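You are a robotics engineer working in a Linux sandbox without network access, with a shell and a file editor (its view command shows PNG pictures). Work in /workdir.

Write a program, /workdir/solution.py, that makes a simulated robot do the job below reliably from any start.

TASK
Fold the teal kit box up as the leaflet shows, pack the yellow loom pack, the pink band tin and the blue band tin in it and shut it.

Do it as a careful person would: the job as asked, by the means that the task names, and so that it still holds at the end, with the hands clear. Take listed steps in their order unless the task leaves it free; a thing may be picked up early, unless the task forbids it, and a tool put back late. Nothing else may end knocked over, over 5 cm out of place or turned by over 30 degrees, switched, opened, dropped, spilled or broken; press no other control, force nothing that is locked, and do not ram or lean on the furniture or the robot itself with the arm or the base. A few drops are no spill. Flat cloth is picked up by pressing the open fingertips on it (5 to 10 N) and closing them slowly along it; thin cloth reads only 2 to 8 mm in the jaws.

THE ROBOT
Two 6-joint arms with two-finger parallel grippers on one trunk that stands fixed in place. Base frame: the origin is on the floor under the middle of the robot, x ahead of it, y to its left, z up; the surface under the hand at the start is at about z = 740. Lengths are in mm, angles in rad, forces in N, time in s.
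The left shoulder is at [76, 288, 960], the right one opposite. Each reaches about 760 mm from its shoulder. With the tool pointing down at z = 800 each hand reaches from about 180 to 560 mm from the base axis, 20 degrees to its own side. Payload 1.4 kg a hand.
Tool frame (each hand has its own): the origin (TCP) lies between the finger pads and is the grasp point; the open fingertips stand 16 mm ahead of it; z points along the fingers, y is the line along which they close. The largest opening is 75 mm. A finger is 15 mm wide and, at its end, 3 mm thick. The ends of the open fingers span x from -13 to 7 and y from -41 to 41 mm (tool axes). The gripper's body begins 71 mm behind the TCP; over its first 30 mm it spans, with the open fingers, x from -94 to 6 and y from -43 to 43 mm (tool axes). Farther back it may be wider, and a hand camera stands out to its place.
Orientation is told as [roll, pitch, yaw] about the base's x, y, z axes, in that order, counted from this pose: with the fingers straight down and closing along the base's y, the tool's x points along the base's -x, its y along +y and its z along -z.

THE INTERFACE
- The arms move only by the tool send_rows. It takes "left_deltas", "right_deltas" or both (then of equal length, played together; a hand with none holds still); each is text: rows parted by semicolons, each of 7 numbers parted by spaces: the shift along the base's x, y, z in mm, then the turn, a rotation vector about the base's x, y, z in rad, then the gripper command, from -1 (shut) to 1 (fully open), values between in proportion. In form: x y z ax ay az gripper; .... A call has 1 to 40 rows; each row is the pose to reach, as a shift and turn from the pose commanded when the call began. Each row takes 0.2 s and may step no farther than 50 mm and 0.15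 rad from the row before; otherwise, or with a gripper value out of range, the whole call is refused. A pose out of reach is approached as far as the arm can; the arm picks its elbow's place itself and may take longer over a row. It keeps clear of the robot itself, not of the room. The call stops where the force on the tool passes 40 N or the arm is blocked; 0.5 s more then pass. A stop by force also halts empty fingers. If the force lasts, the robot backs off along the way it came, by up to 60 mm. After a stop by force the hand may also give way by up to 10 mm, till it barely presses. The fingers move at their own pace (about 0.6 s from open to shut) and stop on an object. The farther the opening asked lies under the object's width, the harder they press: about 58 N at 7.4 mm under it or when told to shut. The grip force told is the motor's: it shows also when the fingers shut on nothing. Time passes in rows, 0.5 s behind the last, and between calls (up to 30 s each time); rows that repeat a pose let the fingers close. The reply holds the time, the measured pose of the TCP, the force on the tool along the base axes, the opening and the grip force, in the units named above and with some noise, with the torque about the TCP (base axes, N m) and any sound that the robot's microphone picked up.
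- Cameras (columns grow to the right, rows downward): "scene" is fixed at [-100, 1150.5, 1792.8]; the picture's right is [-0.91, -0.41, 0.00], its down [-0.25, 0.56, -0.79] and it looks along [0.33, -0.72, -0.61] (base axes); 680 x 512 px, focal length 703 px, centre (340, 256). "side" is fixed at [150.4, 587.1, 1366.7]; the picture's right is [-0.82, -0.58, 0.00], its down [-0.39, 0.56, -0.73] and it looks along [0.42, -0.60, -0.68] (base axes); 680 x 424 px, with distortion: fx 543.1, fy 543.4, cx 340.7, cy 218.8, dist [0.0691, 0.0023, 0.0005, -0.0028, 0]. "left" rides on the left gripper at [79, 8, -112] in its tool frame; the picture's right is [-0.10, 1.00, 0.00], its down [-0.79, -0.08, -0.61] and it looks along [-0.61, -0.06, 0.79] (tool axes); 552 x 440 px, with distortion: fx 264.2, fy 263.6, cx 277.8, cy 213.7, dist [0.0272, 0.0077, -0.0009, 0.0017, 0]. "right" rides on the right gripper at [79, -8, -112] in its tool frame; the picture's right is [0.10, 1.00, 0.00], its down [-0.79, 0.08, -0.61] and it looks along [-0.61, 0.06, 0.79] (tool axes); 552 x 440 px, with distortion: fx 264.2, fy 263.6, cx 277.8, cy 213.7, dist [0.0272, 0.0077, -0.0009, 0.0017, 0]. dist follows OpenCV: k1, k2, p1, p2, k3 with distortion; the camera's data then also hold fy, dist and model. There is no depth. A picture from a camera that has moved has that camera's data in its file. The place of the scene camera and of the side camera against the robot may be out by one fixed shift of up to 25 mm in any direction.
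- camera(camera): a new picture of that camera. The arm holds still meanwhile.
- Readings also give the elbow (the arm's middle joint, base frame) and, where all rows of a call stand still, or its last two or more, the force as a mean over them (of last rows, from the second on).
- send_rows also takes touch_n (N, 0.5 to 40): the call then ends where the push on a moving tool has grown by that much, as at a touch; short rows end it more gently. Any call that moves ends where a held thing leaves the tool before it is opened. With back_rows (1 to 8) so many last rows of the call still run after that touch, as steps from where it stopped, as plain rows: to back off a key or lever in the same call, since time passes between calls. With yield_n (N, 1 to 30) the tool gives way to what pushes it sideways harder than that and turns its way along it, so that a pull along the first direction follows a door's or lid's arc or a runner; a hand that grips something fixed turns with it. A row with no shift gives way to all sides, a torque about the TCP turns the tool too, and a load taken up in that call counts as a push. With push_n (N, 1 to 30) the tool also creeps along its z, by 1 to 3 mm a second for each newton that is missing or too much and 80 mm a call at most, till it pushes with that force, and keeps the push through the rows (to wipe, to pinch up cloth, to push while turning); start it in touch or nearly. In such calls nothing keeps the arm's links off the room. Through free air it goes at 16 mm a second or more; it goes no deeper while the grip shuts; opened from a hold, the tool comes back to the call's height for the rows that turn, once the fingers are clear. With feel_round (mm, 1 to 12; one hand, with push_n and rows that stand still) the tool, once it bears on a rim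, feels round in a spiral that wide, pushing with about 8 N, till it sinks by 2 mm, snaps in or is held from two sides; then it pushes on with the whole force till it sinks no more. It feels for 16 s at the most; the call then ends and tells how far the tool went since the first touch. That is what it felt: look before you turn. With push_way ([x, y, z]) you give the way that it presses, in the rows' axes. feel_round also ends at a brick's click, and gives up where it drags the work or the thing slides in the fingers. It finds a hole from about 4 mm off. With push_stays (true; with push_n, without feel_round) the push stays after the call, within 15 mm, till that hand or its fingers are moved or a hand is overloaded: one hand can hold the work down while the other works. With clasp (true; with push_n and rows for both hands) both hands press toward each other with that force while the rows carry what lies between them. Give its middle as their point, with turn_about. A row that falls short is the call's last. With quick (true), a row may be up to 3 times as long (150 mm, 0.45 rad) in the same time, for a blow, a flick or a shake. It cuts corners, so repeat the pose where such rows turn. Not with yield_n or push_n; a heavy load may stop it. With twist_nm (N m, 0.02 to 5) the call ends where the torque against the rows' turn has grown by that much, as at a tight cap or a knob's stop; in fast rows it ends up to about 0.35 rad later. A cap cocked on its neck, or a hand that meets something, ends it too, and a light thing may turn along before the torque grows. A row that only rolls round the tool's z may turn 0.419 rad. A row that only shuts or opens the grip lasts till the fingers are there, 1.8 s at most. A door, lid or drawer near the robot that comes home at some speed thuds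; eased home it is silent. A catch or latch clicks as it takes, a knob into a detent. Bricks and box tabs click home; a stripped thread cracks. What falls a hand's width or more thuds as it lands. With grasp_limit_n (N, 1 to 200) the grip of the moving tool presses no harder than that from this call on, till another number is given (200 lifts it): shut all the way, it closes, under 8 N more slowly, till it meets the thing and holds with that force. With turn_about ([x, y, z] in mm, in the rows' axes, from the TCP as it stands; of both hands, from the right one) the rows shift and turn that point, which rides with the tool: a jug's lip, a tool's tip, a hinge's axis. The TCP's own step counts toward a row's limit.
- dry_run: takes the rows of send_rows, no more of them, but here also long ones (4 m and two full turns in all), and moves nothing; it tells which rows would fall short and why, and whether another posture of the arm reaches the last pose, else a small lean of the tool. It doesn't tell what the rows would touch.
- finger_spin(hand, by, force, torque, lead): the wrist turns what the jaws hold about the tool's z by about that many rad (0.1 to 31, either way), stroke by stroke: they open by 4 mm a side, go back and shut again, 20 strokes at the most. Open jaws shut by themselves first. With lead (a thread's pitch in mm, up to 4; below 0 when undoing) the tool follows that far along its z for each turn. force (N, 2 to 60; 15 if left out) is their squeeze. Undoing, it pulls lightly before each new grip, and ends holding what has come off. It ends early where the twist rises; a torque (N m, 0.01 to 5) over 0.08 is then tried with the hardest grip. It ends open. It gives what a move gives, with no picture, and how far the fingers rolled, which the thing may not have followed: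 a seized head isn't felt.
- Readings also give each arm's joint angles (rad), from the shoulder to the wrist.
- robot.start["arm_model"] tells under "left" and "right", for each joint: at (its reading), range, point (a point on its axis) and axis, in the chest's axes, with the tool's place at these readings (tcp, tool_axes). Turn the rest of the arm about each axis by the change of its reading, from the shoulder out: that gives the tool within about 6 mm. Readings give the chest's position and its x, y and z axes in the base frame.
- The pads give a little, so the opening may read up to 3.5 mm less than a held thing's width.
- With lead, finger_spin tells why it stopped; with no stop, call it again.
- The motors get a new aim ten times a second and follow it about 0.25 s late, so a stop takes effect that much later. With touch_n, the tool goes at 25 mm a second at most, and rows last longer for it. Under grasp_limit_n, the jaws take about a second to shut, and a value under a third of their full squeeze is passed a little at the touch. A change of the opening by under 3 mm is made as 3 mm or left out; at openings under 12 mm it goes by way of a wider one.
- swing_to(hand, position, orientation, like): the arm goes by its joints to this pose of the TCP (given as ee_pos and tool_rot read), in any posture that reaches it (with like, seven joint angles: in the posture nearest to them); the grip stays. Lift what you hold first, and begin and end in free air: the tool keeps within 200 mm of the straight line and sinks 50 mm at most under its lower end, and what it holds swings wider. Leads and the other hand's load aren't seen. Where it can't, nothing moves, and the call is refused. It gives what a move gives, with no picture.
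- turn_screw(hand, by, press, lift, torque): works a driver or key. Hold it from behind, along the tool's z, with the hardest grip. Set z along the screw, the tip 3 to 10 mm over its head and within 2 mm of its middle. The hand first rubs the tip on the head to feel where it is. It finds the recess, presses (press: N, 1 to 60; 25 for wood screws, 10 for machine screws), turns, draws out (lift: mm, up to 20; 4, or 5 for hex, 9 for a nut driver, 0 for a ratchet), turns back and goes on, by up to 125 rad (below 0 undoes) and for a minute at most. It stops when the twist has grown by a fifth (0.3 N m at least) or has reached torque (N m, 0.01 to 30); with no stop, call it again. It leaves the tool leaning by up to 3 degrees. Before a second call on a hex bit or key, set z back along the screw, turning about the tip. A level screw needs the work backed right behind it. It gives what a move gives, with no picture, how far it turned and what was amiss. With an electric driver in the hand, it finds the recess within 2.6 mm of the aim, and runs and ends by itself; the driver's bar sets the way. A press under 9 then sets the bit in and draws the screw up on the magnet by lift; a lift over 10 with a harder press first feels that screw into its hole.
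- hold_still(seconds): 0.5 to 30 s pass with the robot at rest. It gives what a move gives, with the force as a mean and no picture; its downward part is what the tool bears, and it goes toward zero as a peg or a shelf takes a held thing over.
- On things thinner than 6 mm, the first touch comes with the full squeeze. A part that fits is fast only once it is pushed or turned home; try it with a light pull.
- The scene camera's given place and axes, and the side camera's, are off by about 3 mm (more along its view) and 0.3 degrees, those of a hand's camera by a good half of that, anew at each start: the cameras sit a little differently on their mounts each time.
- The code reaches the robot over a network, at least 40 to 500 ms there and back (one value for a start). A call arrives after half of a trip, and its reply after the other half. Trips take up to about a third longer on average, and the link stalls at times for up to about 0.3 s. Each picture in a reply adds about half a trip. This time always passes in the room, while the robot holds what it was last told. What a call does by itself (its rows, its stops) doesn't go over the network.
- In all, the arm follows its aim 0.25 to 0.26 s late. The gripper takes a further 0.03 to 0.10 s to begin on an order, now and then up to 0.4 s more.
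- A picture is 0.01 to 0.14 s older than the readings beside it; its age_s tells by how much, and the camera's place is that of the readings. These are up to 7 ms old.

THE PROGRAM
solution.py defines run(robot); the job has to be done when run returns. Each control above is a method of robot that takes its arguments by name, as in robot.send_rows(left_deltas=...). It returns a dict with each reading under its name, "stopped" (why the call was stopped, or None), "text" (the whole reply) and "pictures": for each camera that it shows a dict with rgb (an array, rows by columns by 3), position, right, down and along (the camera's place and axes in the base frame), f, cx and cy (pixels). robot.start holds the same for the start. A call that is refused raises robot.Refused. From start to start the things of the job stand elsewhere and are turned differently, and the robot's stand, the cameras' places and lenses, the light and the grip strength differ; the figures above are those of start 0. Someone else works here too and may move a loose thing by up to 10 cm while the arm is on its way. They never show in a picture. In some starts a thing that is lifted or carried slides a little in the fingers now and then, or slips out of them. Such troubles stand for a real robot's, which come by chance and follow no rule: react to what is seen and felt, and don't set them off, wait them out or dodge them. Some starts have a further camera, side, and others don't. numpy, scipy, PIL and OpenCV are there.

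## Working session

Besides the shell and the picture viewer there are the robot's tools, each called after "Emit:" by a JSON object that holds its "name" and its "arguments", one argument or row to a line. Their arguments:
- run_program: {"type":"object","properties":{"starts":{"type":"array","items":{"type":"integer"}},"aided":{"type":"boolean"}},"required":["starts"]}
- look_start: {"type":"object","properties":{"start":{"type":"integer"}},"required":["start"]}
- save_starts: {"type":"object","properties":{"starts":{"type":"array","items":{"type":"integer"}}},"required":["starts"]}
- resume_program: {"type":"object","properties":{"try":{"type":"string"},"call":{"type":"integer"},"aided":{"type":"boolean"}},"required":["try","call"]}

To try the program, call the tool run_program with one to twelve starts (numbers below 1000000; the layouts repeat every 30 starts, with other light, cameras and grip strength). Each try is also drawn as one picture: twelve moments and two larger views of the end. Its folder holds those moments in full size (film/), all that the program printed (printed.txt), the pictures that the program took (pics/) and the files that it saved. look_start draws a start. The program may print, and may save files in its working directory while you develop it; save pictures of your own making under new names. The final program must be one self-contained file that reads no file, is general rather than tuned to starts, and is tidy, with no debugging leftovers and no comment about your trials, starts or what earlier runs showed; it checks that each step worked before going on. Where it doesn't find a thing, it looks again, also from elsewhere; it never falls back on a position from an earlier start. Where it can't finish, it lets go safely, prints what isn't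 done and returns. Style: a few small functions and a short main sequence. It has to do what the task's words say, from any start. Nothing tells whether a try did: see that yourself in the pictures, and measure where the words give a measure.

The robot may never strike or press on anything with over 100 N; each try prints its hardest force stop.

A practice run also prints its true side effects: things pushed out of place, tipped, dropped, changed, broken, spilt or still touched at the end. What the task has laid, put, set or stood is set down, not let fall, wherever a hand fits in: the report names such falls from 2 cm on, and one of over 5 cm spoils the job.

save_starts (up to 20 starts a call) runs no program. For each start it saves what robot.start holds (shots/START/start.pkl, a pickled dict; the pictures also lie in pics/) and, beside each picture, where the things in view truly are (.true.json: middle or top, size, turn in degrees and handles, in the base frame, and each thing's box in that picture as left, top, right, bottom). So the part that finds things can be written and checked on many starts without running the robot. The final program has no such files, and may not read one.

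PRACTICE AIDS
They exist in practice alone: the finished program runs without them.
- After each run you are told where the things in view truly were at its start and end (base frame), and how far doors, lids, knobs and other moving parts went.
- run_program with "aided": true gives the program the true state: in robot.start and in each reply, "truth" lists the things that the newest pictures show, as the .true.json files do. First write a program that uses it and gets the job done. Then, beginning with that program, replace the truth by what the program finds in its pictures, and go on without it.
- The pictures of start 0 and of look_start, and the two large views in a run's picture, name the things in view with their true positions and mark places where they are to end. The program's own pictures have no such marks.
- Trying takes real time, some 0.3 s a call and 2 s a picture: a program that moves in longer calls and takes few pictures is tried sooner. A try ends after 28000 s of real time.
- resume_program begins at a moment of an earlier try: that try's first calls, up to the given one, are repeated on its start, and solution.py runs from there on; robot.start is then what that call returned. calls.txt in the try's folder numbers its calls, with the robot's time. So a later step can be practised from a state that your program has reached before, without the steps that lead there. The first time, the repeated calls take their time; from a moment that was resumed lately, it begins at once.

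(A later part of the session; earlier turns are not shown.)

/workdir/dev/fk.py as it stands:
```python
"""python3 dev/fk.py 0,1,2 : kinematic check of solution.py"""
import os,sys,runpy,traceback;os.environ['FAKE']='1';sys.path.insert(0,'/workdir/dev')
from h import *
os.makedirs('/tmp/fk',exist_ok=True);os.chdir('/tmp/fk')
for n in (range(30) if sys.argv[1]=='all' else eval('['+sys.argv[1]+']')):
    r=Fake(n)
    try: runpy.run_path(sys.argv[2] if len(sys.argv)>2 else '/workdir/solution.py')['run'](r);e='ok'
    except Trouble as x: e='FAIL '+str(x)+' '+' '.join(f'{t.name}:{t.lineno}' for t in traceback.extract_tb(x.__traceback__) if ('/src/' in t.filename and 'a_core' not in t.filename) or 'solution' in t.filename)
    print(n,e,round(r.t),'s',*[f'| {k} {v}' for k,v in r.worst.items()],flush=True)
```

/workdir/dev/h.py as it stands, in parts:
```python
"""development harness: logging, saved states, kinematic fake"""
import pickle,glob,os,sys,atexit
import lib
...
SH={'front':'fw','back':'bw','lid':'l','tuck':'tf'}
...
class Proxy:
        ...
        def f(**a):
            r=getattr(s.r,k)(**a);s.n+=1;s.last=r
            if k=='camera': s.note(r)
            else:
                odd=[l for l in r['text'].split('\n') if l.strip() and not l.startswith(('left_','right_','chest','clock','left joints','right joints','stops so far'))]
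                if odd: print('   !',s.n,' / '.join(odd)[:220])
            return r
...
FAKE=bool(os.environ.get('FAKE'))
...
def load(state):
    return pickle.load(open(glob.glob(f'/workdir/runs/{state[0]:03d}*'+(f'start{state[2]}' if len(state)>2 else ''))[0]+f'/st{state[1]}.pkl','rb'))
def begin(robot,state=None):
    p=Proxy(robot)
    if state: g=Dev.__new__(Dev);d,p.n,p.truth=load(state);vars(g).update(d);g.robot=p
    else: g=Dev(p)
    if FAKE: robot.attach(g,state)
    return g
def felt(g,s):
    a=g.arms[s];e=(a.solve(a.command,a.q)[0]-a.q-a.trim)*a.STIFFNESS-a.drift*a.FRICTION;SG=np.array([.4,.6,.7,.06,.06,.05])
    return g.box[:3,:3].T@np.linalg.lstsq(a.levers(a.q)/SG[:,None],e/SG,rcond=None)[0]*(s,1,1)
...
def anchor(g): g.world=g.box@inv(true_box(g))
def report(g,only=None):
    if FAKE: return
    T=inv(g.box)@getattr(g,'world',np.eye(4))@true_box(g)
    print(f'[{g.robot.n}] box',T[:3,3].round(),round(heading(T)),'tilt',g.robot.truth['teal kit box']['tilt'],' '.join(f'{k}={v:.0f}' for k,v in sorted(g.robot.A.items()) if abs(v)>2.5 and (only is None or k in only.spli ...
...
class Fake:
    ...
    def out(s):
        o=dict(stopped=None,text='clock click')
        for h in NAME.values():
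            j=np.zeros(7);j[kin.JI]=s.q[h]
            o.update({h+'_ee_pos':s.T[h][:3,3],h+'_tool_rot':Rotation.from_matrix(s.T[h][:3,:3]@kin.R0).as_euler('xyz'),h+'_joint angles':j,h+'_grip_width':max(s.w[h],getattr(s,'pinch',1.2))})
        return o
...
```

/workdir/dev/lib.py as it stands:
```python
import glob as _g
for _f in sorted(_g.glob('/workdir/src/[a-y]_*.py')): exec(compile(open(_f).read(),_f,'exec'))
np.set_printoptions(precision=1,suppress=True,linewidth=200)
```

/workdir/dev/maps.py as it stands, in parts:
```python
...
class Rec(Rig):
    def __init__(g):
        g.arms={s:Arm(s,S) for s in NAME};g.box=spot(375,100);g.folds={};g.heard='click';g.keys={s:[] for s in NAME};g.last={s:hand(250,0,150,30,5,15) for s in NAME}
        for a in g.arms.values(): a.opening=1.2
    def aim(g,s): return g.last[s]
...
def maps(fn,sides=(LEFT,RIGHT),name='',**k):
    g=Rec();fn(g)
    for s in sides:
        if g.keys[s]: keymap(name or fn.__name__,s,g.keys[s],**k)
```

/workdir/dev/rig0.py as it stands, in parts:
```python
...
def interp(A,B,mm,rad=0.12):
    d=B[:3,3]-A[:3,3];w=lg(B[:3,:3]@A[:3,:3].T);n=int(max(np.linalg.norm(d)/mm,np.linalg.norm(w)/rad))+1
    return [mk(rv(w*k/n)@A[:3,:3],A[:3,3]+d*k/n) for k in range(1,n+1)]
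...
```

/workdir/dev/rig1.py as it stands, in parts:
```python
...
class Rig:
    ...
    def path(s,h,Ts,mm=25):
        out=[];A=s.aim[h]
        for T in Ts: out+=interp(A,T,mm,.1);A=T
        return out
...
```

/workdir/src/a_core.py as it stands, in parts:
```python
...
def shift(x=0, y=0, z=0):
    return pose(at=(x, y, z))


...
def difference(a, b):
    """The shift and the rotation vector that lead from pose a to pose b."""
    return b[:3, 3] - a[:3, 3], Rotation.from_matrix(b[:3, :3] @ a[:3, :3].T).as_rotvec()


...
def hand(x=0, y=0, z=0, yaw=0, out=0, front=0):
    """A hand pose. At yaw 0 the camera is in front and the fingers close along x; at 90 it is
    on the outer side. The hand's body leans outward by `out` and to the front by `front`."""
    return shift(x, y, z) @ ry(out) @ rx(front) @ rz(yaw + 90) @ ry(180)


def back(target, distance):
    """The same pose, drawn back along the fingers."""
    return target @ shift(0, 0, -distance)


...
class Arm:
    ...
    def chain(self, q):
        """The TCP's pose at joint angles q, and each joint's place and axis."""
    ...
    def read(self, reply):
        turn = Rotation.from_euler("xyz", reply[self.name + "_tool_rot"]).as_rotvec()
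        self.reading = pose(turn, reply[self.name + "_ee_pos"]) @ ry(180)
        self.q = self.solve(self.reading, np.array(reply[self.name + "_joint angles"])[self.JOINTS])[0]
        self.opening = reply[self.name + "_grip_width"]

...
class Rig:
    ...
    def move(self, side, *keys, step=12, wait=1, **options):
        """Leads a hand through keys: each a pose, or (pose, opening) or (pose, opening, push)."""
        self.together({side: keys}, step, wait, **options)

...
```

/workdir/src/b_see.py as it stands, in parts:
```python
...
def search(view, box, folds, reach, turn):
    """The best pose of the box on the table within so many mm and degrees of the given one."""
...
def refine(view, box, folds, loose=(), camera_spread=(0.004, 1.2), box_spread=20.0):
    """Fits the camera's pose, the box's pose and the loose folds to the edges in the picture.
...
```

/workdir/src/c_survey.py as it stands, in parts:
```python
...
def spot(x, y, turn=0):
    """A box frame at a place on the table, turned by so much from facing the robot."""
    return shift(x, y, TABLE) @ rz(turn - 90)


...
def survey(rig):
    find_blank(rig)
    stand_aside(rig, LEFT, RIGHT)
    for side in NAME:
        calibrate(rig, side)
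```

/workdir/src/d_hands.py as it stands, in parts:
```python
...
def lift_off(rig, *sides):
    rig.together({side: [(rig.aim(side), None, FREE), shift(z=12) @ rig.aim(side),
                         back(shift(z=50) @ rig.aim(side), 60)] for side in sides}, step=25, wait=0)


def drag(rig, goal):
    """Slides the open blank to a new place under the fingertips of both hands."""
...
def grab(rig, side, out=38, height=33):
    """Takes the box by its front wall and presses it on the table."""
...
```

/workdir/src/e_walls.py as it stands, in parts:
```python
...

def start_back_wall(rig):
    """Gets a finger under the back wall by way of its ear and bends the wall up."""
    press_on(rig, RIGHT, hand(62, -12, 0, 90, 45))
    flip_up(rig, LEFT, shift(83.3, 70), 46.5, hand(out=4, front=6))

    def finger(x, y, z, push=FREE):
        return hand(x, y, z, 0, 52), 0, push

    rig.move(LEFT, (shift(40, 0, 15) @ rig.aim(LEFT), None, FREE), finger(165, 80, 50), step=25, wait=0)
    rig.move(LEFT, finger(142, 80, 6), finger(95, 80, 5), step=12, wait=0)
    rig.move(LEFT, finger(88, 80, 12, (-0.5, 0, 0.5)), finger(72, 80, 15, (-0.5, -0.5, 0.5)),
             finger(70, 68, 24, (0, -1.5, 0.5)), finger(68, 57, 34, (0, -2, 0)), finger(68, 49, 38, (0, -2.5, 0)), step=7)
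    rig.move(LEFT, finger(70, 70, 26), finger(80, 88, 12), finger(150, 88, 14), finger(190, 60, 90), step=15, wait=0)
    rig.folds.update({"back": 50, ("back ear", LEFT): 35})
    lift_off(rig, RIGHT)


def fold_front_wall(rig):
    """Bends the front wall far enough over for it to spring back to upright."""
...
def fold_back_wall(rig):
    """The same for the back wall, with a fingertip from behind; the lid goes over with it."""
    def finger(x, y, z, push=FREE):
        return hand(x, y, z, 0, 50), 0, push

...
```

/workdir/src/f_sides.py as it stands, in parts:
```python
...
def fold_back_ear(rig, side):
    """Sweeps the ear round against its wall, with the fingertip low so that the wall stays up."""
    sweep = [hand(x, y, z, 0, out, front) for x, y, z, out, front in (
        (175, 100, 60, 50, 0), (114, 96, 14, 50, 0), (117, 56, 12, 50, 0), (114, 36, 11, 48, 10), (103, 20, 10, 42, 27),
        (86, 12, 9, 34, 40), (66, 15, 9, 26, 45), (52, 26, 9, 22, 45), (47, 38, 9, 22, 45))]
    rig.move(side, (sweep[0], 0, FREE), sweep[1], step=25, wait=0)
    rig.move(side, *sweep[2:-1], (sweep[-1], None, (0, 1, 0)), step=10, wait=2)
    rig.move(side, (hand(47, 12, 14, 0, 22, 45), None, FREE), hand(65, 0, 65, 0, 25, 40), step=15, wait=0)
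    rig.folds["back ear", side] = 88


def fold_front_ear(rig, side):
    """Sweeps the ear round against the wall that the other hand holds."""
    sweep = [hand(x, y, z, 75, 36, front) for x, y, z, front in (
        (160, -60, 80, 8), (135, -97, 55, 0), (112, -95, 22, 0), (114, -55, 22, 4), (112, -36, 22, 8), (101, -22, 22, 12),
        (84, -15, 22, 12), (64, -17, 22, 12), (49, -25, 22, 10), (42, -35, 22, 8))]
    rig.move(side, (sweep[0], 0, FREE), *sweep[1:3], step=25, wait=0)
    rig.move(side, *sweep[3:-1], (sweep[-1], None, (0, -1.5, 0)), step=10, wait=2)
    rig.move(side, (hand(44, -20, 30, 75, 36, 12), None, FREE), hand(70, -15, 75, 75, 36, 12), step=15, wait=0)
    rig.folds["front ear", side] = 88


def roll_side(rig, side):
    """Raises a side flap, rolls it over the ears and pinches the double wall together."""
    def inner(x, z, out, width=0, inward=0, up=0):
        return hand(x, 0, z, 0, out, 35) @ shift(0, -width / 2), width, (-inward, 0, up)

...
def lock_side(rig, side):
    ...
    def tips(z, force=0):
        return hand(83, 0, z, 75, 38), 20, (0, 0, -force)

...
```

```bash
cd /workdir; sed -i 's/        for a in g.arms.values(): a.opening=1.2/        for a in g.arms.values(): a.opening=1.2\n        lib.Trouble=lambda *a:Quiet()/' dev/maps.py; python3 - <<'E'
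p='/workdir/dev/maps.py';s=open(p).read()
s=s.replace("\n        lib.Trouble=lambda *a:Quiet()","").replace("g=Rec();fn(g)\n","g=Rec()\n    try: fn(g)\n    except Trouble: pass\n")
open(p,'w').write(s)
p='/workdir/dev/h.py';s=open(p).read()
s=s.replace("max(s.w[h],getattr(s,'pinch',1.2))","max(s.w[h],5.7 if any(f.name=='roll_side' for f in traceback.extract_stack()) else 1.2)").replace("import pickle,glob,os,sys,atexit","import pickle,glob,os,sys,atexit,traceback")
open(p,'w').write(s)
E
cat > /tmp/t2.py <<'E'
import sys;sys.path.insert(0,'/workdir/dev')
from maps import *
maps(start_back_wall,xs=(270,340,400),ys=(40,150,255),yaws=(0,8,16,24))
kw=dict(xs=(380,),ys=(60,130,190,255),yaws=(-8,0,8,16,24))
maps(fold_front_wall,**kw);maps(fold_back_wall,**kw)
for f in(fold_back_ear,fold_front_ear,lock_side): maps(lambda g:[f(g,s) for s in NAME],name=f.__name__,**kw)
for s in NAME: maps(lambda g:roll_side(g,s),sides=(s,),name='roll',**kw)
E
time python3 /tmp/t2.py
```

```text
start_back_wall left yaws (0, 8, 16, 24)
  270   40   36(5:46 )       36(5:46 )       26(3:47 )b-2    17(3:47 )b-14
  270  150   15(4:49 )       22(4:49 )       28(4:49 )b-2    29(3:47 )b-14
  270  255   -5(4:49 )        1(4:49 )        7(4:49 )b-2    13(4:49 )b-14
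  340   40   32(4:49 )       36(5:49 )       36(5:49 )       34(3:47 )    
  340  150    8(4:49 )       19(4:49 )       28(4:49 )       36(5:46 )    
  340  255  -19(4:49 )       -5(4:49 )        5(4:49 )       14(4:49 )    
  400   40   23(4:49 )       36(5:45 )       36(5:49 )       37(5:49 )    
  400  150   -3(4:49 )       13(4:49 )       26(4:49 )       36(5:46 )    
  400  255  -99(x:45 )      -99(x:45 )       -0(4:49 )       13(4:49 )    
start_back_wall right yaws (0, 8, 16, 24)
  270   40   28(3:18 )       34(3:18 )       41(3:18 )       34(6:22 )    
  270  150   44(3:22 )       50(3:22 )       50(5:22 )       46(5:22 )    
  270  255   66(3:22 )       61(5:22 )       54(5:22 )       50(5:22 )    
  340   40   43(3:18 )       45(5:22 )       39(6:22 )       27(6:22 )    
  340  150   57(5:22 )       51(5:22 )       47(5:22 )       44(5:22 )    
  340  255   63(5:22 )       56(5:22 )       51(5:22 )       44(4:22 )    
  400   40   47(5:22 )       45(5:22 )       34(6:22 )       22(6:22 )    
  400  150   54(5:22 )       49(5:22 )       46(5:22 )       32(4:22 )    
  400  255   57(2:18 )       53(2:18 )       44(4:22 )      -99(x:17 )    
fold_front_wall left yaws (-8, 0, 8, 16, 24)
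  380   60   43(3:65 )       42(3:65 )       42(3:65 )       43(3:65 )       44(3:65 )    
  380  130   35(3:24 )       34(3:65 )       33(3:65 )       33(3:65 )       34(3:65 )    
  380  190   31(3:24 )       29(3:24 )       29(3:65 )       28(3:65 )       27(3:65 )    
  380  255   17(6:65 )       27(6:65 )       26(3:24 )       25(3:24 )       24(3:65 )    
fold_front_wall right yaws (-8, 0, 8, 16, 24)
  380   60   52(5:22 )       48(5:22 )       45(5:22 )       38(6:22 )       26(4:22 )    
  380  130   57(5:22 )       52(5:22 )       48(5:22 )       45(4:22 )       28(4:22 )    
  380  190   61(5:22 )       55(5:22 )       50(5:22 )       45(4:22 )       25(4:22 )    
  380  255   59(2:18 )       55(2:18 )       50(2:18 )       33(3:22 )      -99(x:17 )    
fold_back_wall left yaws (-8, 0, 8, 16, 24)
  380   60    9(4:80 )       27(4:80 )       38(5:80 )       38(5:80 )       37(3:81 )    
  380  130  -99(x:84 )       11(4:80 )       26(4:80 )       38(5:81 )       38(5:84 )    
  380  190  -99(x:80 )       -6(4:80 )       11(4:80 )       24(4:80 )       36(4:80 )    
  380  255  -99(x:80 )      -99(x:80 )      -10(4:80 )        7(4:80 )       20(4:80 )    
fold_back_wall right yaws (-8, 0, 8, 16, 24)
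  380   60   40(3:18 )       44(5:22 )       33(6:22 )       22(6:22 )       12(6:22 )    
  380  130   46(3:22 )       48(5:22 )       45(5:22 )       35(6:22 )       21(4:22 )    
  380  190   52(3:22 )       51(5:22 )       47(5:22 )       43(4:22 )       23(4:22 )    
  380  255   62(5:22 )       55(5:22 )       50(5:22 )       44(4:22 )       21(4:22 )    
fold_back_ear left yaws (-8, 0, 8, 16, 24)
  380   60    2(4:10 )       22(3:11 )       17(3:11 )       14(3:11 )       12(3:11 )b13 
  380  130  -99(x:10 )        7(4:10 )       14(3:11 )       10(3:11 )        6(3:11 )b10 
  380  190  -99(x:10 )      -99(x:10 )        8(4:10 )       10(3:11 )        6(3:11 )b12 
  380  255  -99(x:10 )      -99(x:10 )      -99(x:10 )        4(4:10 )        8(3:11 )    
fold_back_ear right yaws (-8, 0, 8, 16, 24)
  380   60   32(3:11 )       34(3:11 )       26(4:10 )      -99(x:10 )      -99(x:10 )    
  380  130   42(5:10 )       40(5:10 )       34(4:10 )      -99(x:10 )      -99(x:10 )    
  380  190   46(5:10 )       42(5:10 )       29(3:10 )      -99(x:10 )      -99(x:10 )    
  380  255   48(6:12 )       43(2:10 )      -99(x:10 )      -99(x:10 )      -99(x:10 )    
fold_front_ear left yaws (-8, 0, 8, 16, 24)
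  380   60   39(6:21 )       31(3:21 )       23(3:21 )       17(3:21 )       13(3:21 )b-4 
  380  130   21(6:21 )       31(6:21 )       24(3:21 )       17(3:21 )       10(3:21 )b-4 
  380  190    7(6:21 )       16(6:21 )       25(6:21 )       21(3:21 )       13(3:21 )b-4 
  380  255   -4(6:21 )        2(6:21 )       10(6:21 )       18(6:21 )       22(3:21 )b-4 
fold_front_ear right yaws (-8, 0, 8, 16, 24)
  380   60   31(3:21 )       38(3:21 )       45(3:21 )       53(5:21 )       41(6:21 )    
  380  130   41(3:21 )       46(3:21 )       53(3:21 )       54(5:21 )       51(4:21 )    
  380  190   51(3:21 )       55(3:21 )       60(5:21 )       56(5:21 )       52(4:21 )    
  380  255   60(2:22 )       60(2:22 )       58(2:22 )       56(2:22 )       50(4:21 )    
lock_side left yaws (-8, 0, 8, 16, 24)
  380   60   27(4:22 )       36(4:22 )       44(4:22 )       42(3:62 )       36(3:62 )    
  380  130   18(4:22 )       26(4:22 )       34(4:22 )       41(4:22 )       35(3:62 )    
  380  190   10(4:22 )       17(4:22 )       24(4:22 )       31(4:22 )       38(4:22 )    
  380  255    1(4:22 )        8(4:22 )       14(4:22 )       21(4:22 )       28(4:22 )    
lock_side right yaws (-8, 0, 8, 16, 24)
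  380   60   57(4:22 )       49(4:22 )       39(4:22 )       28(4:22 )       16(4:22 )    
  380  130   60(4:22 )       52(4:22 )       42(4:22 )       31(4:22 )       16(4:22 )    
  380  190   60(4:22 )       52(4:22 )       42(4:22 )       29(4:22 )        8(4:22 )    
  380  255   56(4:22 )       48(4:22 )       37(4:22 )       13(4:22 )      -99(x:62 )    
roll left yaws (-8, 0, 8, 16, 24)
  380   60   31(3:47 )       23(3:45 )       13(3:45 )        4(3:45 )b-6   -17(4:43 )b-22
  380  130   29(3:47 )       23(3:47 )       18(3:47 )        9(3:45 )b2     -1(3:45 )b-18
  380  190   28(3:49 )       25(3:47 )       19(3:47 )       14(3:47 )b2      7(3:45 )b-18
  380  255   28(3:49 )       25(3:49 )       23(3:47 )       19(3:47 )b2     13(3:47 )b-18
roll right yaws (-8, 0, 8, 16, 24)
  380   60   12(3:41 )       23(3:41 )       33(3:45 )       44(3:45 )       41(5:41 )    
  380  130   18(3:41 )       26(3:41 )       37(3:41 )       48(3:45 )       46(5:41 )    
  380  190   25(4:41 )       32(4:41 )       41(4:41 )       52(4:43 )       52(5:41 )    
  380  255  -99(x:49 )       30(3:49 )       41(3:49 )       46(3:49 )       48(3:49 )    
real	0m5.457s
user	0m5.464s
sys	0m0.083s
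```

```bash
cd /workdir; python3 - <<'E'
import re
def sub(p,a,b):
    s=open(p).read();assert a in s,(p,a);open(p,'w').write(s.replace(a,b))
sub('src/d_hands.py',"back(shift(z=50) @ rig.aim(side), 60)]","back(shift(z=45) @ rig.aim(side), 25)]")
sub('src/e_walls.py','''    def finger(x, y, z, push=FREE):
        return hand(x, y, z, 0, 52), 0, push

''','')
sub('src/e_walls.py','''    def finger(x, y, z, push=FREE):
        return hand(x, y, z, 0, 50), 0, push

''','')
sub('src/e_walls.py','''def start_back_wall(rig):''','''def finger(x, y, z, push=FREE):
    """The shut fingers, leaning far enough outward to keep the hand clear of the lid."""
    return hand(x, y, z, 0, *(np.interp(x, (70, 130, 180), leans) for leans in ((50, 48, 35), (5, 12, 20)))), 0, push


def start_back_wall(rig):''')
sub('src/e_walls.py',"finger(190, 60, 90), step=15","finger(180, 70, 70), step=15")
sub('src/f_sides.py',"(175, 100, 60, 50, 0), (114, 96, 14, 50, 0), (117, 56, 12, 50, 0), (114, 36, 11, 48, 10), (103, 20, 10, 42, 27),","(175, 100, 60, 35, 20), (114, 100, 14, 42, 18), (117, 58, 12, 42, 18), (114, 36, 11, 42, 20), (103, 20, 10, 40, 30),")
sub('src/f_sides.py',"hand(x, 0, z, 0, out, 35)","hand(x, -4, z, 0, out, 31)")
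sub('src/f_sides.py',"hand(x, y, z, 75, 36, front)","hand(x, y, z, 70, 36, front)")
sub('src/f_sides.py',"30, 75, 36, 12)","30, 70, 36, 12)")
sub('src/f_sides.py',"75, 75, 36, 12)","75, 70, 36, 12)")
sub('src/f_sides.py',"hand(83, 0, z, 75, 38)","hand(83, 0, z, 75, 34, 8)")
E
cat > /tmp/t2.py <<'E'
import sys;sys.path.insert(0,'/workdir/dev')
from maps import *
maps(start_back_wall,sides=(LEFT,),xs=(270,340,400),ys=(40,150,255),yaws=(0,8,16))
kw=dict(xs=(385,),ys=(60,130,190,255),yaws=(-4,2,8,14,20))
maps(fold_back_wall,sides=(LEFT,),**kw)
for f in(fold_back_ear,fold_front_ear): maps(lambda g:[f(g,s) for s in NAME],name=f.__name__,**kw)
for s in NAME: maps(lambda g:roll_side(g,s),sides=(s,),name='roll',**kw)
maps(lambda g:grab(g,LEFT),**kw)
E
time python3 /tmp/t2.py
```

```text
start_back_wall left yaws (0, 8, 16)
  270   40   33(3:51 )       23(3:51 )b13    13(3:51 )b-18
  270  150   38(5:51 )       38(3:51 )b13    29(3:51 )b-18
  270  255   36(4:49 )       41(5:49 )b13    40(5:49 )b-18
  340   40   40(5:51 )       39(3:51 )       28(3:51 )    
  340  150   38(5:51 )       38(5:49 )       39(5:51 )    
  340  255   29(4:51 )       39(5:49 )       38(5:49 )    
  400   40   39(5:51 )       42(5:49 )       42(3:51 )    
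  400  150   38(5:49 )       38(5:49 )       39(5:51 )    
  400  255   19(4:51 )       33(4:51 )       38(5:51 )    
fold_back_wall left yaws (-4, 2, 8, 14, 20)
  385   60   38(5:80 )       39(5:80 )       41(5:80 )       43(5:80 )       37(3:80 )    
  385  130   38(5:83 )       38(5:80 )       38(5:80 )       39(5:80 )       40(5:80 )    
  385  190   30(4:83 )       38(5:83 )       38(5:83 )       38(5:80 )       38(5:80 )    
  385  255   14(4:83 )       24(4:83 )       33(4:83 )       38(5:83 )       38(5:83 )    
fold_back_ear left yaws (-4, 2, 8, 14, 20)
  385   60   25(3:11 )       22(3:11 )       18(3:11 )       15(3:11 )       13(3:11 )    
  385  130   22(3:12 )       18(3:11 )       16(3:11 )       12(3:11 )        9(3:11 )    
  385  190   20(3:12 )       17(3:12 )       15(3:11 )       12(3:11 )        9(3:11 )    
  385  255   24(3:12 )       20(3:12 )       17(3:12 )       14(3:12 )       11(3:11 )    
fold_back_ear right yaws (-4, 2, 8, 14, 20)
  385   60   34(3:11 )       36(3:11 )       40(3:11 )       44(3:11 )       47(3:11 )    
  385  130   46(3:11 )       48(3:11 )       50(3:11 )       54(5:10 )       47(2:10 )    
  385  190   56(3:11 )       58(4:11 )       55(2:10 )       48(2:10 )       28(3:10 )    
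  385  255   53(6:11 )       53(2:10 )       46(2:10 )       21(3:10 )      -99(x:10 )    
fold_front_ear left yaws (-4, 2, 8, 14, 20)
  385   60   37(3:21 )       31(3:21 )       25(3:21 )       20(3:21 )       16(3:21 )b10 
  385  130   31(6:21 )       33(3:21 )       26(3:21 )       20(3:21 )       15(3:21 )b10 
  385  190   17(6:21 )       24(6:21 )       31(6:21 )       25(3:21 )       19(3:21 )b10 
  385  255    5(6:21 )       10(6:21 )       16(6:21 )       22(6:21 )       28(3:21 )b10 
fold_front_ear right yaws (-4, 2, 8, 14, 20)
  385   60   36(3:21 )       41(3:21 )       47(3:21 )       53(5:21 )       51(4:21 )    
  385  130   44(3:21 )       49(3:21 )       55(3:21 )       55(5:21 )       53(5:21 )    
  385  190   54(3:21 )       58(3:21 )       60(5:21 )       57(5:21 )       54(5:21 )    
  385  255   59(2:22 )       59(2:22 )       57(2:22 )       55(2:22 )       53(2:22 )    
roll left yaws (-4, 2, 8, 14, 20)
  385   60   32(3:47 )       25(3:45 )       17(3:45 )       10(3:45 )b13     3(3:45 )b-8 
  385  130   31(3:47 )       26(3:47 )       22(3:47 )       16(3:45 )b13     8(3:45 )b-8 
  385  190   31(3:50 )       28(3:47 )       24(3:47 )       19(3:47 )b13    15(3:47 )b-8 
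  385  255   31(3:49 )       29(3:49 )       27(3:47 )       24(3:47 )b13    20(3:47 )b-8 
roll right yaws (-4, 2, 8, 14, 20)
  385   60   21(3:41 )       29(3:41 )       37(3:45 )       45(5:41 )       42(5:41 )    
  385  130   24(3:41 )       32(3:41 )       40(3:41 )       50(3:45 )       47(5:41 )    
  385  190   31(3:41 )       37(3:41 )       45(3:41 )       55(3:41 )       52(5:41 )    
  385  255  -99(x:49 )      -45(3:49 )b-28   28(3:49 )       33(3:49 )       35(3:49 )    
<lambda> left yaws (-4, 2, 8, 14, 20)
  385   60   44(6:51 )       40(3:51 )       36(3:51 )       33(3:51 )       30(3:51 )    
  385  130   27(6:51 )       37(6:51 )       34(3:51 )       30(3:51 )       26(3:51 )    
  385  190   12(6:51 )       21(6:51 )       29(6:51 )       31(3:51 )       27(3:51 )    
  385  255   -2(6:51 )        5(6:51 )       12(6:51 )       20(6:51 )       29(6:51 )    
real	0m3.519s
user	0m3.653s
sys	0m0.047s
```

```bash
cd /workdir; cat > dev/ed.py <<'E'
def sub(p,a,b,n=None):
    p=p if '/' in p else '/workdir/src/'+p+'.py';s=open(p).read();assert a in s,(p,a);open(p,'w').write(s.replace(a,b))
E
python3 - <<'E'
import sys;sys.path.insert(0,'dev')
from ed import sub
sub('e_walls',"hand(62, -12, 0, 90, 45))","hand(66, -18, 0, 90, 38))")
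sub('e_walls',"hand(62, 22, 0, 90, 45), 36)","hand(68, 22, 0, 90, 38), 36)")
sub('e_walls',"hand(150, 0, 0, 90, 45), 44)","hand(160, 0, 0, 90, 35))")
sub('e_walls',"shift(52, -51) @ rz(-90), 50.2, hand(yaw=90, out=10, front=4)","shift(60, -51) @ rz(-90), 50.2, hand(yaw=90, out=12, front=4)")
sub('e_walls',"hand(40, -51 - 38 * cos(angle), 38 * sin(angle) + 1, 90, 20, front)","hand(54, -51 - 38 * cos(angle), 38 * sin(angle) + 1, 90, 22, front)")
E
cat >> src/c_survey.py <<'E'


def locate(rig, side, *loose):
    """Finds the box anew with a hand's camera, and measures the loose folds."""
    view = rig.view(side)
    box = search(view, rig.box, rig.folds, 110, 25)
    _, rig.box, rig.folds, agreeing = refine(view, box, rig.folds, loose)
    return agreeing
E
cat > solution.py <<'E'
import sys;sys.path.insert(0,'/workdir/dev')
from h import *
def loc(g,s,*loose):
    g.move(s,(hand(190,-20,130,60,12,8),75,FREE),step=35,wait=2);n=locate(g,s,*loose)
    if not FAKE: print('locate',n,{SH[k]:round(g.folds[k]) for k in loose});report(g)
def run(robot):
    g=begin(robot);survey(g);anchor(g)
    x,y=g.box[:2,3];drag(g,spot(min(x-8,400),min(y+20,270),4));loc(g,LEFT)
    start_back_wall(g);loc(g,LEFT,'back');y=np.clip(g.box[1,3],90,255);drag(g,spot(385,y,3+(y-60)*.045));loc(g,LEFT,'back')
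    fold_front_wall(g);loc(g,LEFT,'front','back');fold_back_wall(g);loc(g,LEFT,'front','back');loc(g,RIGHT,'front','back')
E
HIT=1 python3 dev/fk.py 17,14,2,21,5
```

```text
17 ok 164 s | drag:41l  r/rlw/palm:3 | fold_back_wall:80l  l/llw/palm:1
14 ok 166 s | drag:41l  r/rlw/palm:1 | fold_back_wall:80l  l/llw/palm:1
2 ok 166 s | drag:34l beam15 | drag:35l beam15 | drag:41l  r/rlw/palm:-3 l/llw/palm:-10 l/l/palm:-7 l/tf/palm:-13 r/l/palm:-0 r/tf/palm:-5 | loc:4l beam12 | fold_back_wall:80l  l/llw/palm:1
21 ok 166 s | fold_back_wall:80l  l/llw/palm:1
5 ok 165 s | fold_back_wall:80l  l/llw/palm:0
```

Emit:
{"name": "run_program", "arguments": {
  "starts": [14,2],
  "aided": true
}}

```text
start 14: the program crashed; ended at 75 s after 43 calls; force stops 0; side effects: none; picture: runs/071_start14/film.png
truly, at the start (base frame, mm): teal kit box middle [350.0, 238.0, 741.0], turned -121.0 degrees; yellow loom pack middle [446.0, -214.0, 758.0], turned -146.0 degrees; teal kit box inside top [354.0, 236.0, 742.0], turned -121.0 degrees; pink band tin middle [362.0, -90.0, 757.0], turned -146.0 degrees; blue band tin middle [404.0, -152.0, 757.0], turned -146.0 degrees; teal kit box right outer wall middle [294.0, 142.0, 741.0], turned to -0.0 degrees (shut 90.0, open 0.0); teal kit box right wall top middle [280.0, 119.0, 741.0], turned to -0.0 degrees (shut 90.0, open 0.0); teal kit box right inner wall middle [266.0, 96.0, 741.0], turned to -0.0 degrees (shut 90.0, open 0.0); teal kit box right back ear middle [361.0, 109.0, 741.0], turned to 0.0 degrees (shut 90.0, open 0.0); teal kit box right front ear middle [233.0, 185.0, 741.0], turned to -0.0 degrees (shut 90.0, open 0.0); teal kit box back wall middle [416.0, 199.0, 741.0], turned to -0.0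 degrees (shut 90.0, open 0.0); teal kit box front wall middle [285.0, 276.0, 741.0], turned to 0.0 degrees (shut 90.0, open 0.0); teal kit box right lid wing middle [433.0, 78.0, 741.0], turned to 0.0 degrees (shut 90.0, open 0.0); teal kit box lid middle [480.0, 161.0, 741.0], turned to -0.0 degrees (shut 90.0, open 0.0); teal kit box left outer wall middle [407.0, 333.0, 741.0], turned to -0.0 degrees (shut 90.0, open 0.0); teal kit box left back ear middle [468.0, 291.0, 741.0], turned to 0.0 degrees (shut 90.0, open 0.0)
truly, at the end (base frame, mm): teal kit box middle [342.0, 260.0, 741.0], turned -96.0 degrees; yellow loom pack middle [446.0, -214.0, 758.0], turned -146.0 degrees; teal kit box inside top [346.0, 260.0, 742.0], turned -96.0 degrees; pink band tin middle [362.0, -90.0, 757.0], turned -146.0 degrees; blue band tin middle [404.0, -152.0, 757.0], turned -146.0 degrees; teal kit box right outer wall middle [330.0, 150.0, 741.0], turned to 0.0 degrees (shut 90.0, open 0.0); teal kit box right front ear middle [257.0, 163.0, 741.0], turned to 0.0 degrees (shut 90.0, open 0.0); teal kit box right wall top middle [327.0, 123.0, 741.0], turned to 0.1 degrees (shut 90.0, open 0.0); teal kit box front wall middle [267.0, 268.0, 741.0], turned to 0.0 degrees (shut 90.0, open 0.0); teal kit box right inner wall middle [324.0, 96.0, 741.0], turned to -0.0 degrees (shut 90.0, open 0.0); teal kit box right back ear middle [405.0, 148.0, 741.0], turned to 0.0 degrees (shut 90.0, open 0.0); teal kit box back wall middle [417.0, 252.0, 741.0], turned to -0.0 degrees (shut 90.0, open 0.0); teal kit box left inner wall middle [359.0, 424.0, 741.0], turned to -0.0 degrees (shut 90.0, open 0.0); teal kit box left wall top middle [356.0, 398.0, 741.0], turned to 0.1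 degrees (shut 90.0, open 0.0); teal kit box left front ear middle [279.0, 373.0, 741.0], turned to 0.0 degrees (shut 90.0, open 0.0); teal kit box left outer wall middle [354.0, 371.0, 741.0], turned to -0.0 degrees (shut 90.0, open 0.0)
truly, parts that move: teal kit box right outer wall turns from 90 (shut) to 0 (open) degrees: -0 at the start, -0 to -0 on the way, 0 at the end; teal kit box right wall top turns from 90 (shut) to 0 (open) degrees: -0 at the start, -0 to 0.1 on the way, 0.1 at the end; teal kit box right inner wall turns from 90 (shut) to 0 (open) degrees: -0 at the start, -0 to -0 on the way, -0 at the end; teal kit box right back ear turns from 90 (shut) to 0 (open) degrees: 0 at the start, 0 to 0 on the way, 0 at the end; teal kit box right front ear turns from 90 (shut) to 0 (open) degrees: -0 at the start, -0 to -0 on the way, 0 at the end; teal kit box back wall turns from 90 (shut) to 0 (open) degrees: -0 at the start, -0 to -0 on the way, -0 at the end; teal kit box front wall turns from 90 (shut) to 0 (open) degrees: 0 at the start, 0 to 0 on the way, 0 at the end; teal kit box right lid wing turns from 90 (shut) to 0 (open) degrees: 0 at the start, 0 to 0 on the way, 0 at the end
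locate 339 {}
[41] box [-0.  1.  0.] 0 tilt 0 
   ! 43 stopped in row 12 (right hand): the arm was blocked (hand on something outside); the commanded pose is now the measured one
Traceback (most recent call last):
  File "solution.py", line 9, in run
    start_back_wall(g);loc(g,LEFT,'back');y=np.clip(g.box[1,3],90,255);drag(g,spot(385,y,3+(y-60)*.045));loc(g,LEFT,'back')
    ~~~~~~~~~~~~~~~^^^
  File "/workdir/src/e_walls.py", line 44, in start_back_wall
    press_on(rig, RIGHT, hand(66, -18, 0, 90, 38))
    ~~~~~~~~^^^^^^^^^^^^^^^^^^^^^^^^^^^^^^^^^^^^^^
  File "/workdir/src/d_hands.py", line 18, in press_on
    rig.move(side, target, (target, None, (0, 0, -1.5)), (target, None, (0, 0, -force)), step=5)
    ~~~~~~~~^^^^^^^^^^^^^^^^^^^^^^^^^^^^^^^^^^^^^^^^^^^^^^^^^^^^^^^^^^^^^^^^^^^^^^^^^^^^^^^^^^^^
  File "/workdir/src/a_core.py", line 236, in move
    self.together({side: keys}, step, wait, **options)
    ~~~~~~~~~~~~~^^^^^^^^^^^^^^^^^^^^^^^^^^^^^^^^^^^^^
  File "/workdir/dev/h.py", line 30, in together
    save(g);Rig.together(g,*a,**k);save(g)
            ~~~~~~~~~~~~^^^^^^^^^^
  File "/workdir/src/a_core.py", line 250, in together
    self.send(arms, rows[first:first + 40], options)
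    ~~~~~~~~~^^^^^^^^^^^^^^^^^^^^^^^^^^^^^^^^^^^^^^^
  File "/workdir/src/a_core.py", line 285, in send
    raise Trouble(f"the move was stopped: {reply['stopped']}")
lib.Trouble: the move was stopped: stopped in row 12 (right hand): the arm was blocked (hand on something outside); the commanded pose is now the measured one

start 2: the program crashed; ended at 108 s after 60 calls; force stops 0; side effects: none; picture: runs/071_start2/film.png
truly, at the start (base frame, mm): teal kit box middle [277.0, 108.0, 741.0], turned -106.0 degrees; yellow loom pack middle [504.0, -254.0, 758.0], turned -99.0 degrees; teal kit box inside top [281.0, 107.0, 742.0], turned -106.0 degrees; pink band tin middle [356.0, -231.0, 757.0], turned -99.0 degrees; blue band tin middle [430.0, -243.0, 757.0], turned -99.0 degrees; teal kit box back wall middle [350.0, 87.0, 741.0], turned to -0.0 degrees (shut 90.0, open 0.0); party goods board middle [430.0, -243.0, 744.0], turned -99.0 degrees; teal kit box right back ear middle [319.0, -13.0, 741.0], turned to 0.0 degrees (shut 90.0, open 0.0); teal kit box lid middle [422.0, 66.0, 741.0], turned to -0.0 degrees (shut 90.0, open 0.0); teal kit box right outer wall middle [246.0, 2.0, 741.0], turned to -0.0 degrees (shut 90.0, open 0.0); teal kit box left back ear middle [378.0, 189.0, 741.0], turned to 0.0 degrees (shut 90.0, open 0.0); teal kit box right lid wing middle [397.0, -26.0, 741.0], turned to 0.0 degrees (shut 90.0, open 0.0); teal kit box front wall middle [204.0, 130.0, 741.0], turned to 0.0 degrees (shut 90.0, open 0.0); teal kit box left outer wall middle [308.0, 215.0, 741.0], turned to -0.0 degrees (shut 90.0, open 0.0); teal kit box right wall top middle [239.0, -24.0, 741.0], turned to -0.0 degrees (shut 90.0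, open 0.0); teal kit box left lid wing middle [450.0, 158.0, 741.0], turned to 0.0 degrees (shut 90.0, open 0.0)
truly, at the end (base frame, mm): teal kit box middle [277.0, 108.0, 741.0], turned -106.0 degrees; yellow loom pack middle [504.0, -254.0, 758.0], turned -99.0 degrees; teal kit box inside top [281.0, 107.0, 742.0], turned -106.0 degrees; pink band tin middle [356.0, -231.0, 757.0], turned -99.0 degrees; blue band tin middle [430.0, -243.0, 757.0], turned -99.0 degrees; teal kit box right outer wall middle [246.0, 2.0, 741.0], turned to -0.0 degrees (shut 90.0, open 0.0); teal kit box left back ear middle [378.0, 189.0, 741.0], turned to 0.0 degrees (shut 90.0, open 0.0); teal kit box right wall top middle [239.0, -24.0, 741.0], turned to -0.0 degrees (shut 90.0, open 0.0); teal kit box right front ear middle [176.0, 28.0, 741.0], turned to -0.0 degrees (shut 90.0, open 0.0); teal kit box right inner wall middle [231.0, -50.0, 741.0], turned to -0.0 degrees (shut 90.0, open 0.0); teal kit box left lid wing middle [450.0, 158.0, 741.0], turned to 0.0 degrees (shut 90.0, open 0.0); teal kit box left outer wall middle [308.0, 215.0, 741.0], turned to -0.0 degrees (shut 90.0, open 0.0); teal kit box left wall top middle [316.0, 241.0, 741.0], turned to -0.0 degrees (shut 90.0, open 0.0); teal kit box right back ear middle [319.0, -13.0, 741.0], turned to 0.0 degrees (shut 90.0, open 0.0); teal kit box back wall middle [350.0, 87.0, 741.0], turned to -0.0 degrees (shut 90.0, open 0.0); teal kit box front wall middle [204.0, 130.0, 741.0], turned to 0.0 degrees (shut 90.0, open 0.0)
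truly, parts that move: teal kit box back wall turns from 90 (shut) to 0 (open) degrees: -0 at the start, -0 to -0 on the way, -0 at the end; teal kit box right back ear turns from 90 (shut) to 0 (open) degrees: 0 at the start, 0 to 0 on the way, 0 at the end; teal kit box lid turns from 90 (shut) to 0 (open) degrees: -0 at the start, -0 to -0 on the way, -0 at the end; teal kit box right outer wall turns from 90 (shut) to 0 (open) degrees: -0 at the start, -0 to -0 on the way, -0 at the end; teal kit box left back ear turns from 90 (shut) to 0 (open) degrees: 0 at the start, 0 to 0 on the way, 0 at the end; teal kit box right lid wing turns from 90 (shut) to 0 (open) degrees: 0 at the start, 0 to 0 on the way, 0 at the end; teal kit box front wall turns from 90 (shut) to 0 (open) degrees: 0 at the start, 0 to 0 on the way, 0 at the end; teal kit box left outer wall turns from 90 (shut) to 0 (open) degrees: -0 at the start, -0 to -0 on the way, -0 at the end
   ! 36 right hand out of reach, approached as far as the arm can: row 9 (row 9: the arm would meet the robot's body; short by 18.0 mm and 0.0 rad)
   ! 37 right hand out of reach, approached as far as the arm can: row 1 (row 1: the arm would meet the robot's body; short by 4.0 mm and 0.0 rad)
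locate 358 {}
[41] box [-1. -2.  0.] 0 tilt 0 
   ! 43 right hand out of reach, approached as far as the arm can: row 7 (row 7: the arm would meet the robot's body; short by 8.0 mm and 0.017 rad)
Traceback (most recent call last):
  File "solution.py", line 9, in run
    start_back_wall(g);loc(g,LEFT,'back');y=np.clip(g.box[1,3],90,255);drag(g,spot(385,y,3+(y-60)*.045));loc(g,LEFT,'back')
    ~~~~~~~~~~~~~~~^^^
  File "/workdir/src/e_walls.py", line 45, in start_back_wall
    flip_up(rig, LEFT, shift(83.3, 70), 46.5, hand(out=4, front=6))
    ~~~~~~~^^^^^^^^^^^^^^^^^^^^^^^^^^^^^^^^^^^^^^^^^^^^^^^^^^^^^^^^
  File "/workdir/src/e_walls.py", line 34, in flip_up
    raise Trouble("a flap did not come off the table")
lib.Trouble: a flap did not come off the table
```

```bash
cd /workdir; tail -12 runs/071_start14/calls.txt | cut -c1-250; sed -n 34,62p runs/071_start2/calls.txt | cut -c1-200; python3 - <<'E'
import sys;sys.path.insert(0,'/workdir/dev')
from h import *
for st,calls in((14,(42,)),(2,(35,36,37,38,39,42,43,44,45,46,47,48,49))):
  for n in calls:
    try: d,_,t=load((71,n,st))
    except Exception as e: print(n,e);continue
    g=Rig.__new__(Rig);vars(g).update(d)
    if n==calls[0]:
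        for s in NAME: print('err',len(g.arms[s].sightings),np.degrees(g.arms[s].error[:9]),g.arms[s].error[9:12])
    print(st,n,*[f'{NAME[s]} aim {g.aim(s)[:3,3]} at {g.tip(s)[:3,3]} F {felt(g,s)}' for s in NAME])
E
```

```text
32 50.8 s camera
33 53.6 s send_rows
34 53.7 s camera
35 56.6 s send_rows
36 59.2 s send_rows
37 61.5 s send_rows
38 63.9 s send_rows
39 66.1 s send_rows
40 68.3 s send_rows
41 68.4 s camera
42 71.5 s send_rows
43 75.0 s send_rows
34 60.5 s camera
35 63.7 s send_rows
36 66.3 s send_rows
37 67.4 s send_rows
38 69.6 s send_rows
39 71.8 s send_rows
40 74.2 s send_rows
41 74.5 s camera
42 77.4 s send_rows
43 79.5 s send_rows
44 82.0 s send_rows
45 83.2 s send_rows
46 85.0 s send_rows
47 87.2 s send_rows
48 88.6 s send_rows
49 89.5 s send_rows
50 91.3 s send_rows
51 93.5 s send_rows
52 94.9 s send_rows
53 95.9 s send_rows
54 97.6 s send_rows
55 99.9 s send_rows
56 101.3 s send_rows
57 102.3 s send_rows
58 104.1 s send_rows
59 106.2 s send_rows
60 107.7 s send_rows
err 8 [-0.2 -0.5  0.6  1.7 -2.6  1.8  0.3 -0.6  0.5] [14.1 -3.9 -3. ]
err 8 [-0.2  0.3  0.9  0.4  0.2  2.1 -0.5 -0.8  0.2] [  8.9 -11.6   3.7]
14 42 left aim [183.  -52.3 130. ] at [182.4 -51.2 131. ] F [ 0.2  0.  -0.7] right aim [ 66.  -18.   16.2] at [ 65.4 -18.3  16.3] F [0.1 0.1 0. ]
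err 8 [ 0.1 -0.   0.2  0.1  0.5  3.6  0.4 -0.3  0.5] [ -5.5 -12.6   0.1]
err 8 [-0.   0.5  0.5  3.2  1.3 -0.7 -0.8 -0.6  1.1] [ 10.7 -13.4   0.5]
2 35 left aim [261.4 -30.8 170. ] at [261.7 -32.1 168.9] F [-0.  -0.1  0.6] right aim [239.3 109.5 170. ] at [240.1 109.6 170.8] F [-0.4  0.2 -0.4]
2 36 left aim [110.  -0.  15.] at [108.8  -1.3  15.2] F [ 0.2 -0.2 -0.1] right aim [110.  -0.  15.] at [109.1   1.   33.5] F [ -8.1  -1.  -15.9]
2 37 left aim [110.  -0.   3.] at [109.8  -1.8  11.2] F [ -2.1   1.8 -15.2] right aim [110.  -0.   3.] at [109.5   0.9  32.7] F [-13.2  -1.8 -30.8]
2 38 left aim [113.1 -16.6  11.3] at [113.1 -16.6  11.3] F [ -3.4   0.2 -21.6] right aim [100.3  14.4  35.7] at [100.3  14.4  35.7] F [-10.6   4.  -24.1]
2 39 left aim [122.1 -16.5  79.6] at [116.4  -9.6  93.6] F [ -2.4   0.8 -13.9] right aim [110.3  11.  103.4] at [ 92.3  21.2 143.9] F [ -8.3   3.9 -15. ]
2 42 left aim [190.4 -97.9 130. ] at [186.  -89.6 144.1] F [  1.8   2.2 -13.6] right aim [ 66.  -18.   16.2] at [ 45.9 -16.7  54.4] F [-24.2   1.5 -28.1]
2 43 left aim [190.4 -97.9 130. ] at [186.  -89.6 144.2] F [  1.8   2.2 -13.7] right aim [ 66.  -18.    4.2] at [ 84.5 -22.9  19.2] F [-24.8   0.2 -51.5]
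2 44 left aim [112.4  70.   52.8] at [110.2  78.1  66.3] F [-0.4  0.4 -7.5] right aim [ 66.  -18.    4.2] at [ 84.6 -22.9  19.1] F [-24.7   0.2 -51.5]
2 45 left aim [112.4  70.   14.8] at [109.7  77.2  27.2] F [-0.3  0.3 -7.4] right aim [ 66.  -18.    4.2] at [ 84.7 -23.   19.1] F [-24.7   0.2 -51.5]
2 46 left aim [110.4  70.    1.8] at [108.   75.9  11.6] F [-0.4  0.2 -7.9] right aim [ 66.  -18.    4.2] at [ 84.8 -22.9  19. ] F [-24.7   0.2 -51.5]
2 47 left aim [102.4  70.   11.6] at [78.5 76.1 25.4] F [-1.6  0.4 -8.6] right aim [ 66.  -18.    4.2] at [ 84.8 -22.9  18.9] F [-24.6   0.2 -51.4]
2 48 left aim [102.4  70.   14.8] at [97.4 79.5 28.5] F [-0.3  0.5 -7.8] right aim [ 66.  -18.    4.2] at [ 84.9 -22.9  18.9] F [-24.7   0.2 -51.4]
2 49 left aim [112.4  70.   14.8] at [108.9  79.9  28.4] F [-0.3  0.5 -7.9] right aim [ 66.  -18.    4.2] at [ 84.9 -23.   18.9] F [-24.7   0.2 -51.4]
```

View /workdir/runs/071_start2/film.png

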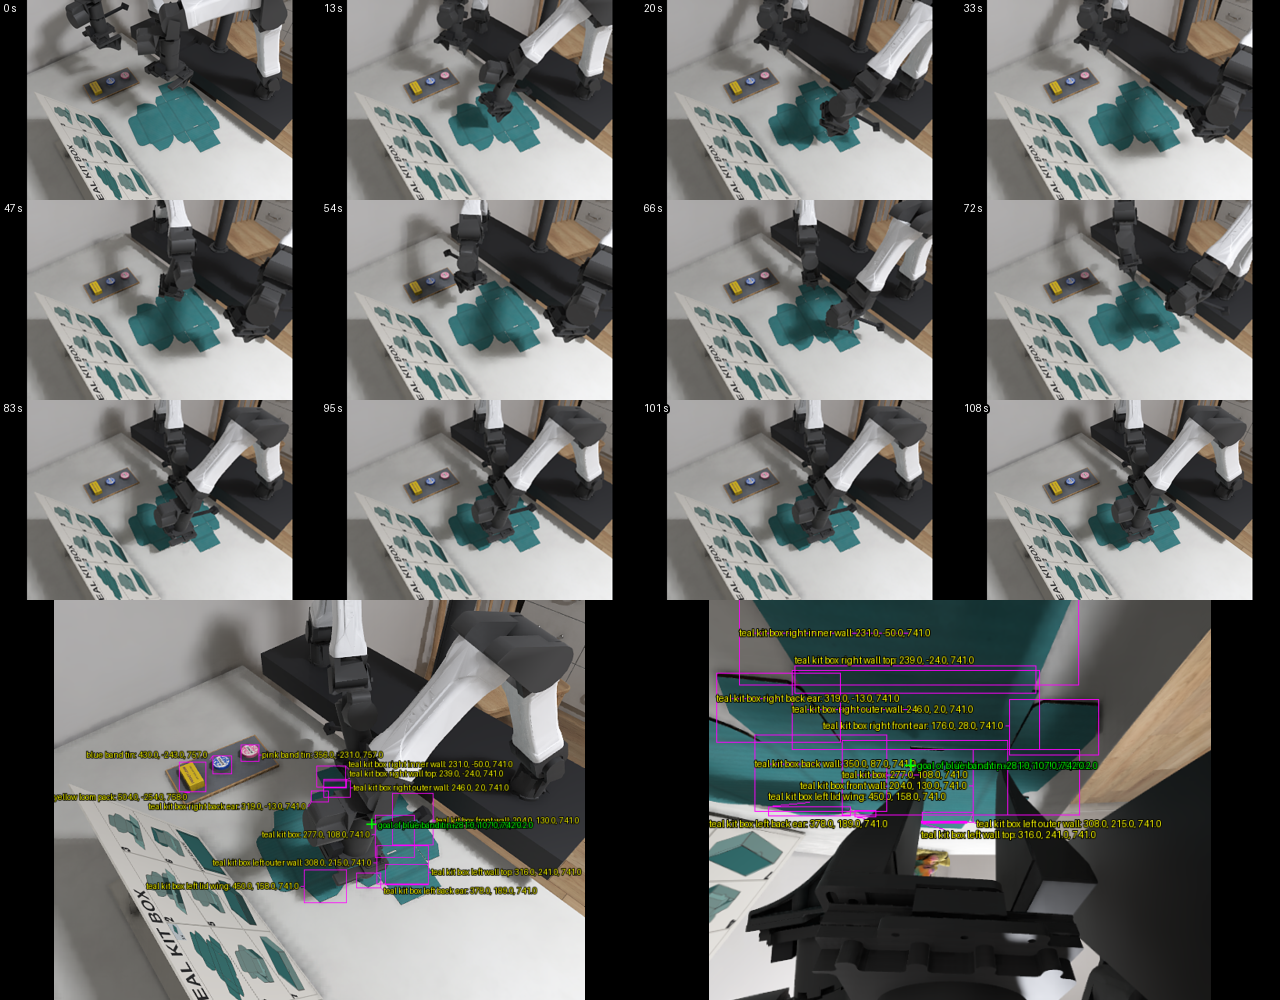

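```bash
cd /workdir; python3 - <<'E'
import sys;sys.path.insert(0,'/workdir/dev')
from h import *
for run,st,n,f in((71,14,42,18),(70,29,36,20),(70,18,36,20),(70,17,36,20)):
    d,_,t=load((run,n,st));g=Rig.__new__(Rig);vars(g).update(d);a=g.arms[1]
    for F in (f*.85,f):
        l=a.lag(a.q,np.array([0,0,-F]));w,r=difference(a.chain(a.q)[0],a.chain(a.q+l)[0]);print(st,F,np.degrees(l),w,norm(w).round(1),norm(r).round(3))
E
grep -rn "blocked" runs/0[0-6]*/printed.txt | head; cat runs/071_start14/printed.txt | head -5; ls runs/071_start14 | head -30
```

```text
14 15.299999999999999 [ 0.1  6.2  3.4 10.3  2.7  0.3] [-39.  -79.7 -84. ] 122.2 0.352
14 18 [ 0.1  7.3  4.1 12.1  3.1  0.3] [-46.7 -95.5 -95.3] 142.8 0.415
29 17.0 [0.1 4.6 2.9 9.4 5.7 0.3] [-53.8 -56.1 -48.4] 91.5 0.313
29 20 [ 0.1  5.3  3.4 11.1  6.6  0.3] [-63.9 -66.6 -54.2] 107.1 0.368
18 17.0 [ 0.1  5.3  3.1 12.   2.3  0.4] [-51.3 -77.6 -61.4] 111.5 0.36
18 20 [ 0.1  6.2  3.7 14.2  2.6  0.4] [-61.3 -92.6 -68.7] 130.6 0.424
17 17.0 [0.1 5.6 3.3 5.4 8.  0.1] [-36.7 -57.6 -62.3] 92.5 0.287
17 20 [0.1 6.5 3.9 6.4 9.4 0. ] [-43.6 -68.5 -70.8] 107.7 0.336
runs/037_start19/printed.txt:3:   ! 205 ['the left forearm leant on something, up to 10 N', 'stopped in row 14 (right hand): the arm was blocked (forearm on the other arm); the commanded pose is now the measured one']
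runs/042_start19/printed.txt:11:   ! 184 ['stopped in row 8 (right hand): the arm was blocked (hand on something outside); the commanded pose is now the measured one']
locate 339 {}
[41] box [-0.  1.  0.] 0 tilt 0 
   ! 43 stopped in row 12 (right hand): the arm was blocked (hand on something outside); the commanded pose is now the measured one
Traceback (most recent call last):
calls.txt
film
film.png
pics
printed.txt
solution.py
st0.pkl
st1.pkl
st10.pkl
st11.pkl
st12.pkl
st13.pkl
st14.pkl
st15.pkl
st16.pkl
st17.pkl
st18.pkl
st19.pkl
st2.pkl
st20.pkl
st21.pkl
st22.pkl
st23.pkl
st24.pkl
st25.pkl
st26.pkl
st27.pkl
st28.pkl
st29.pkl
st3.pkl
```

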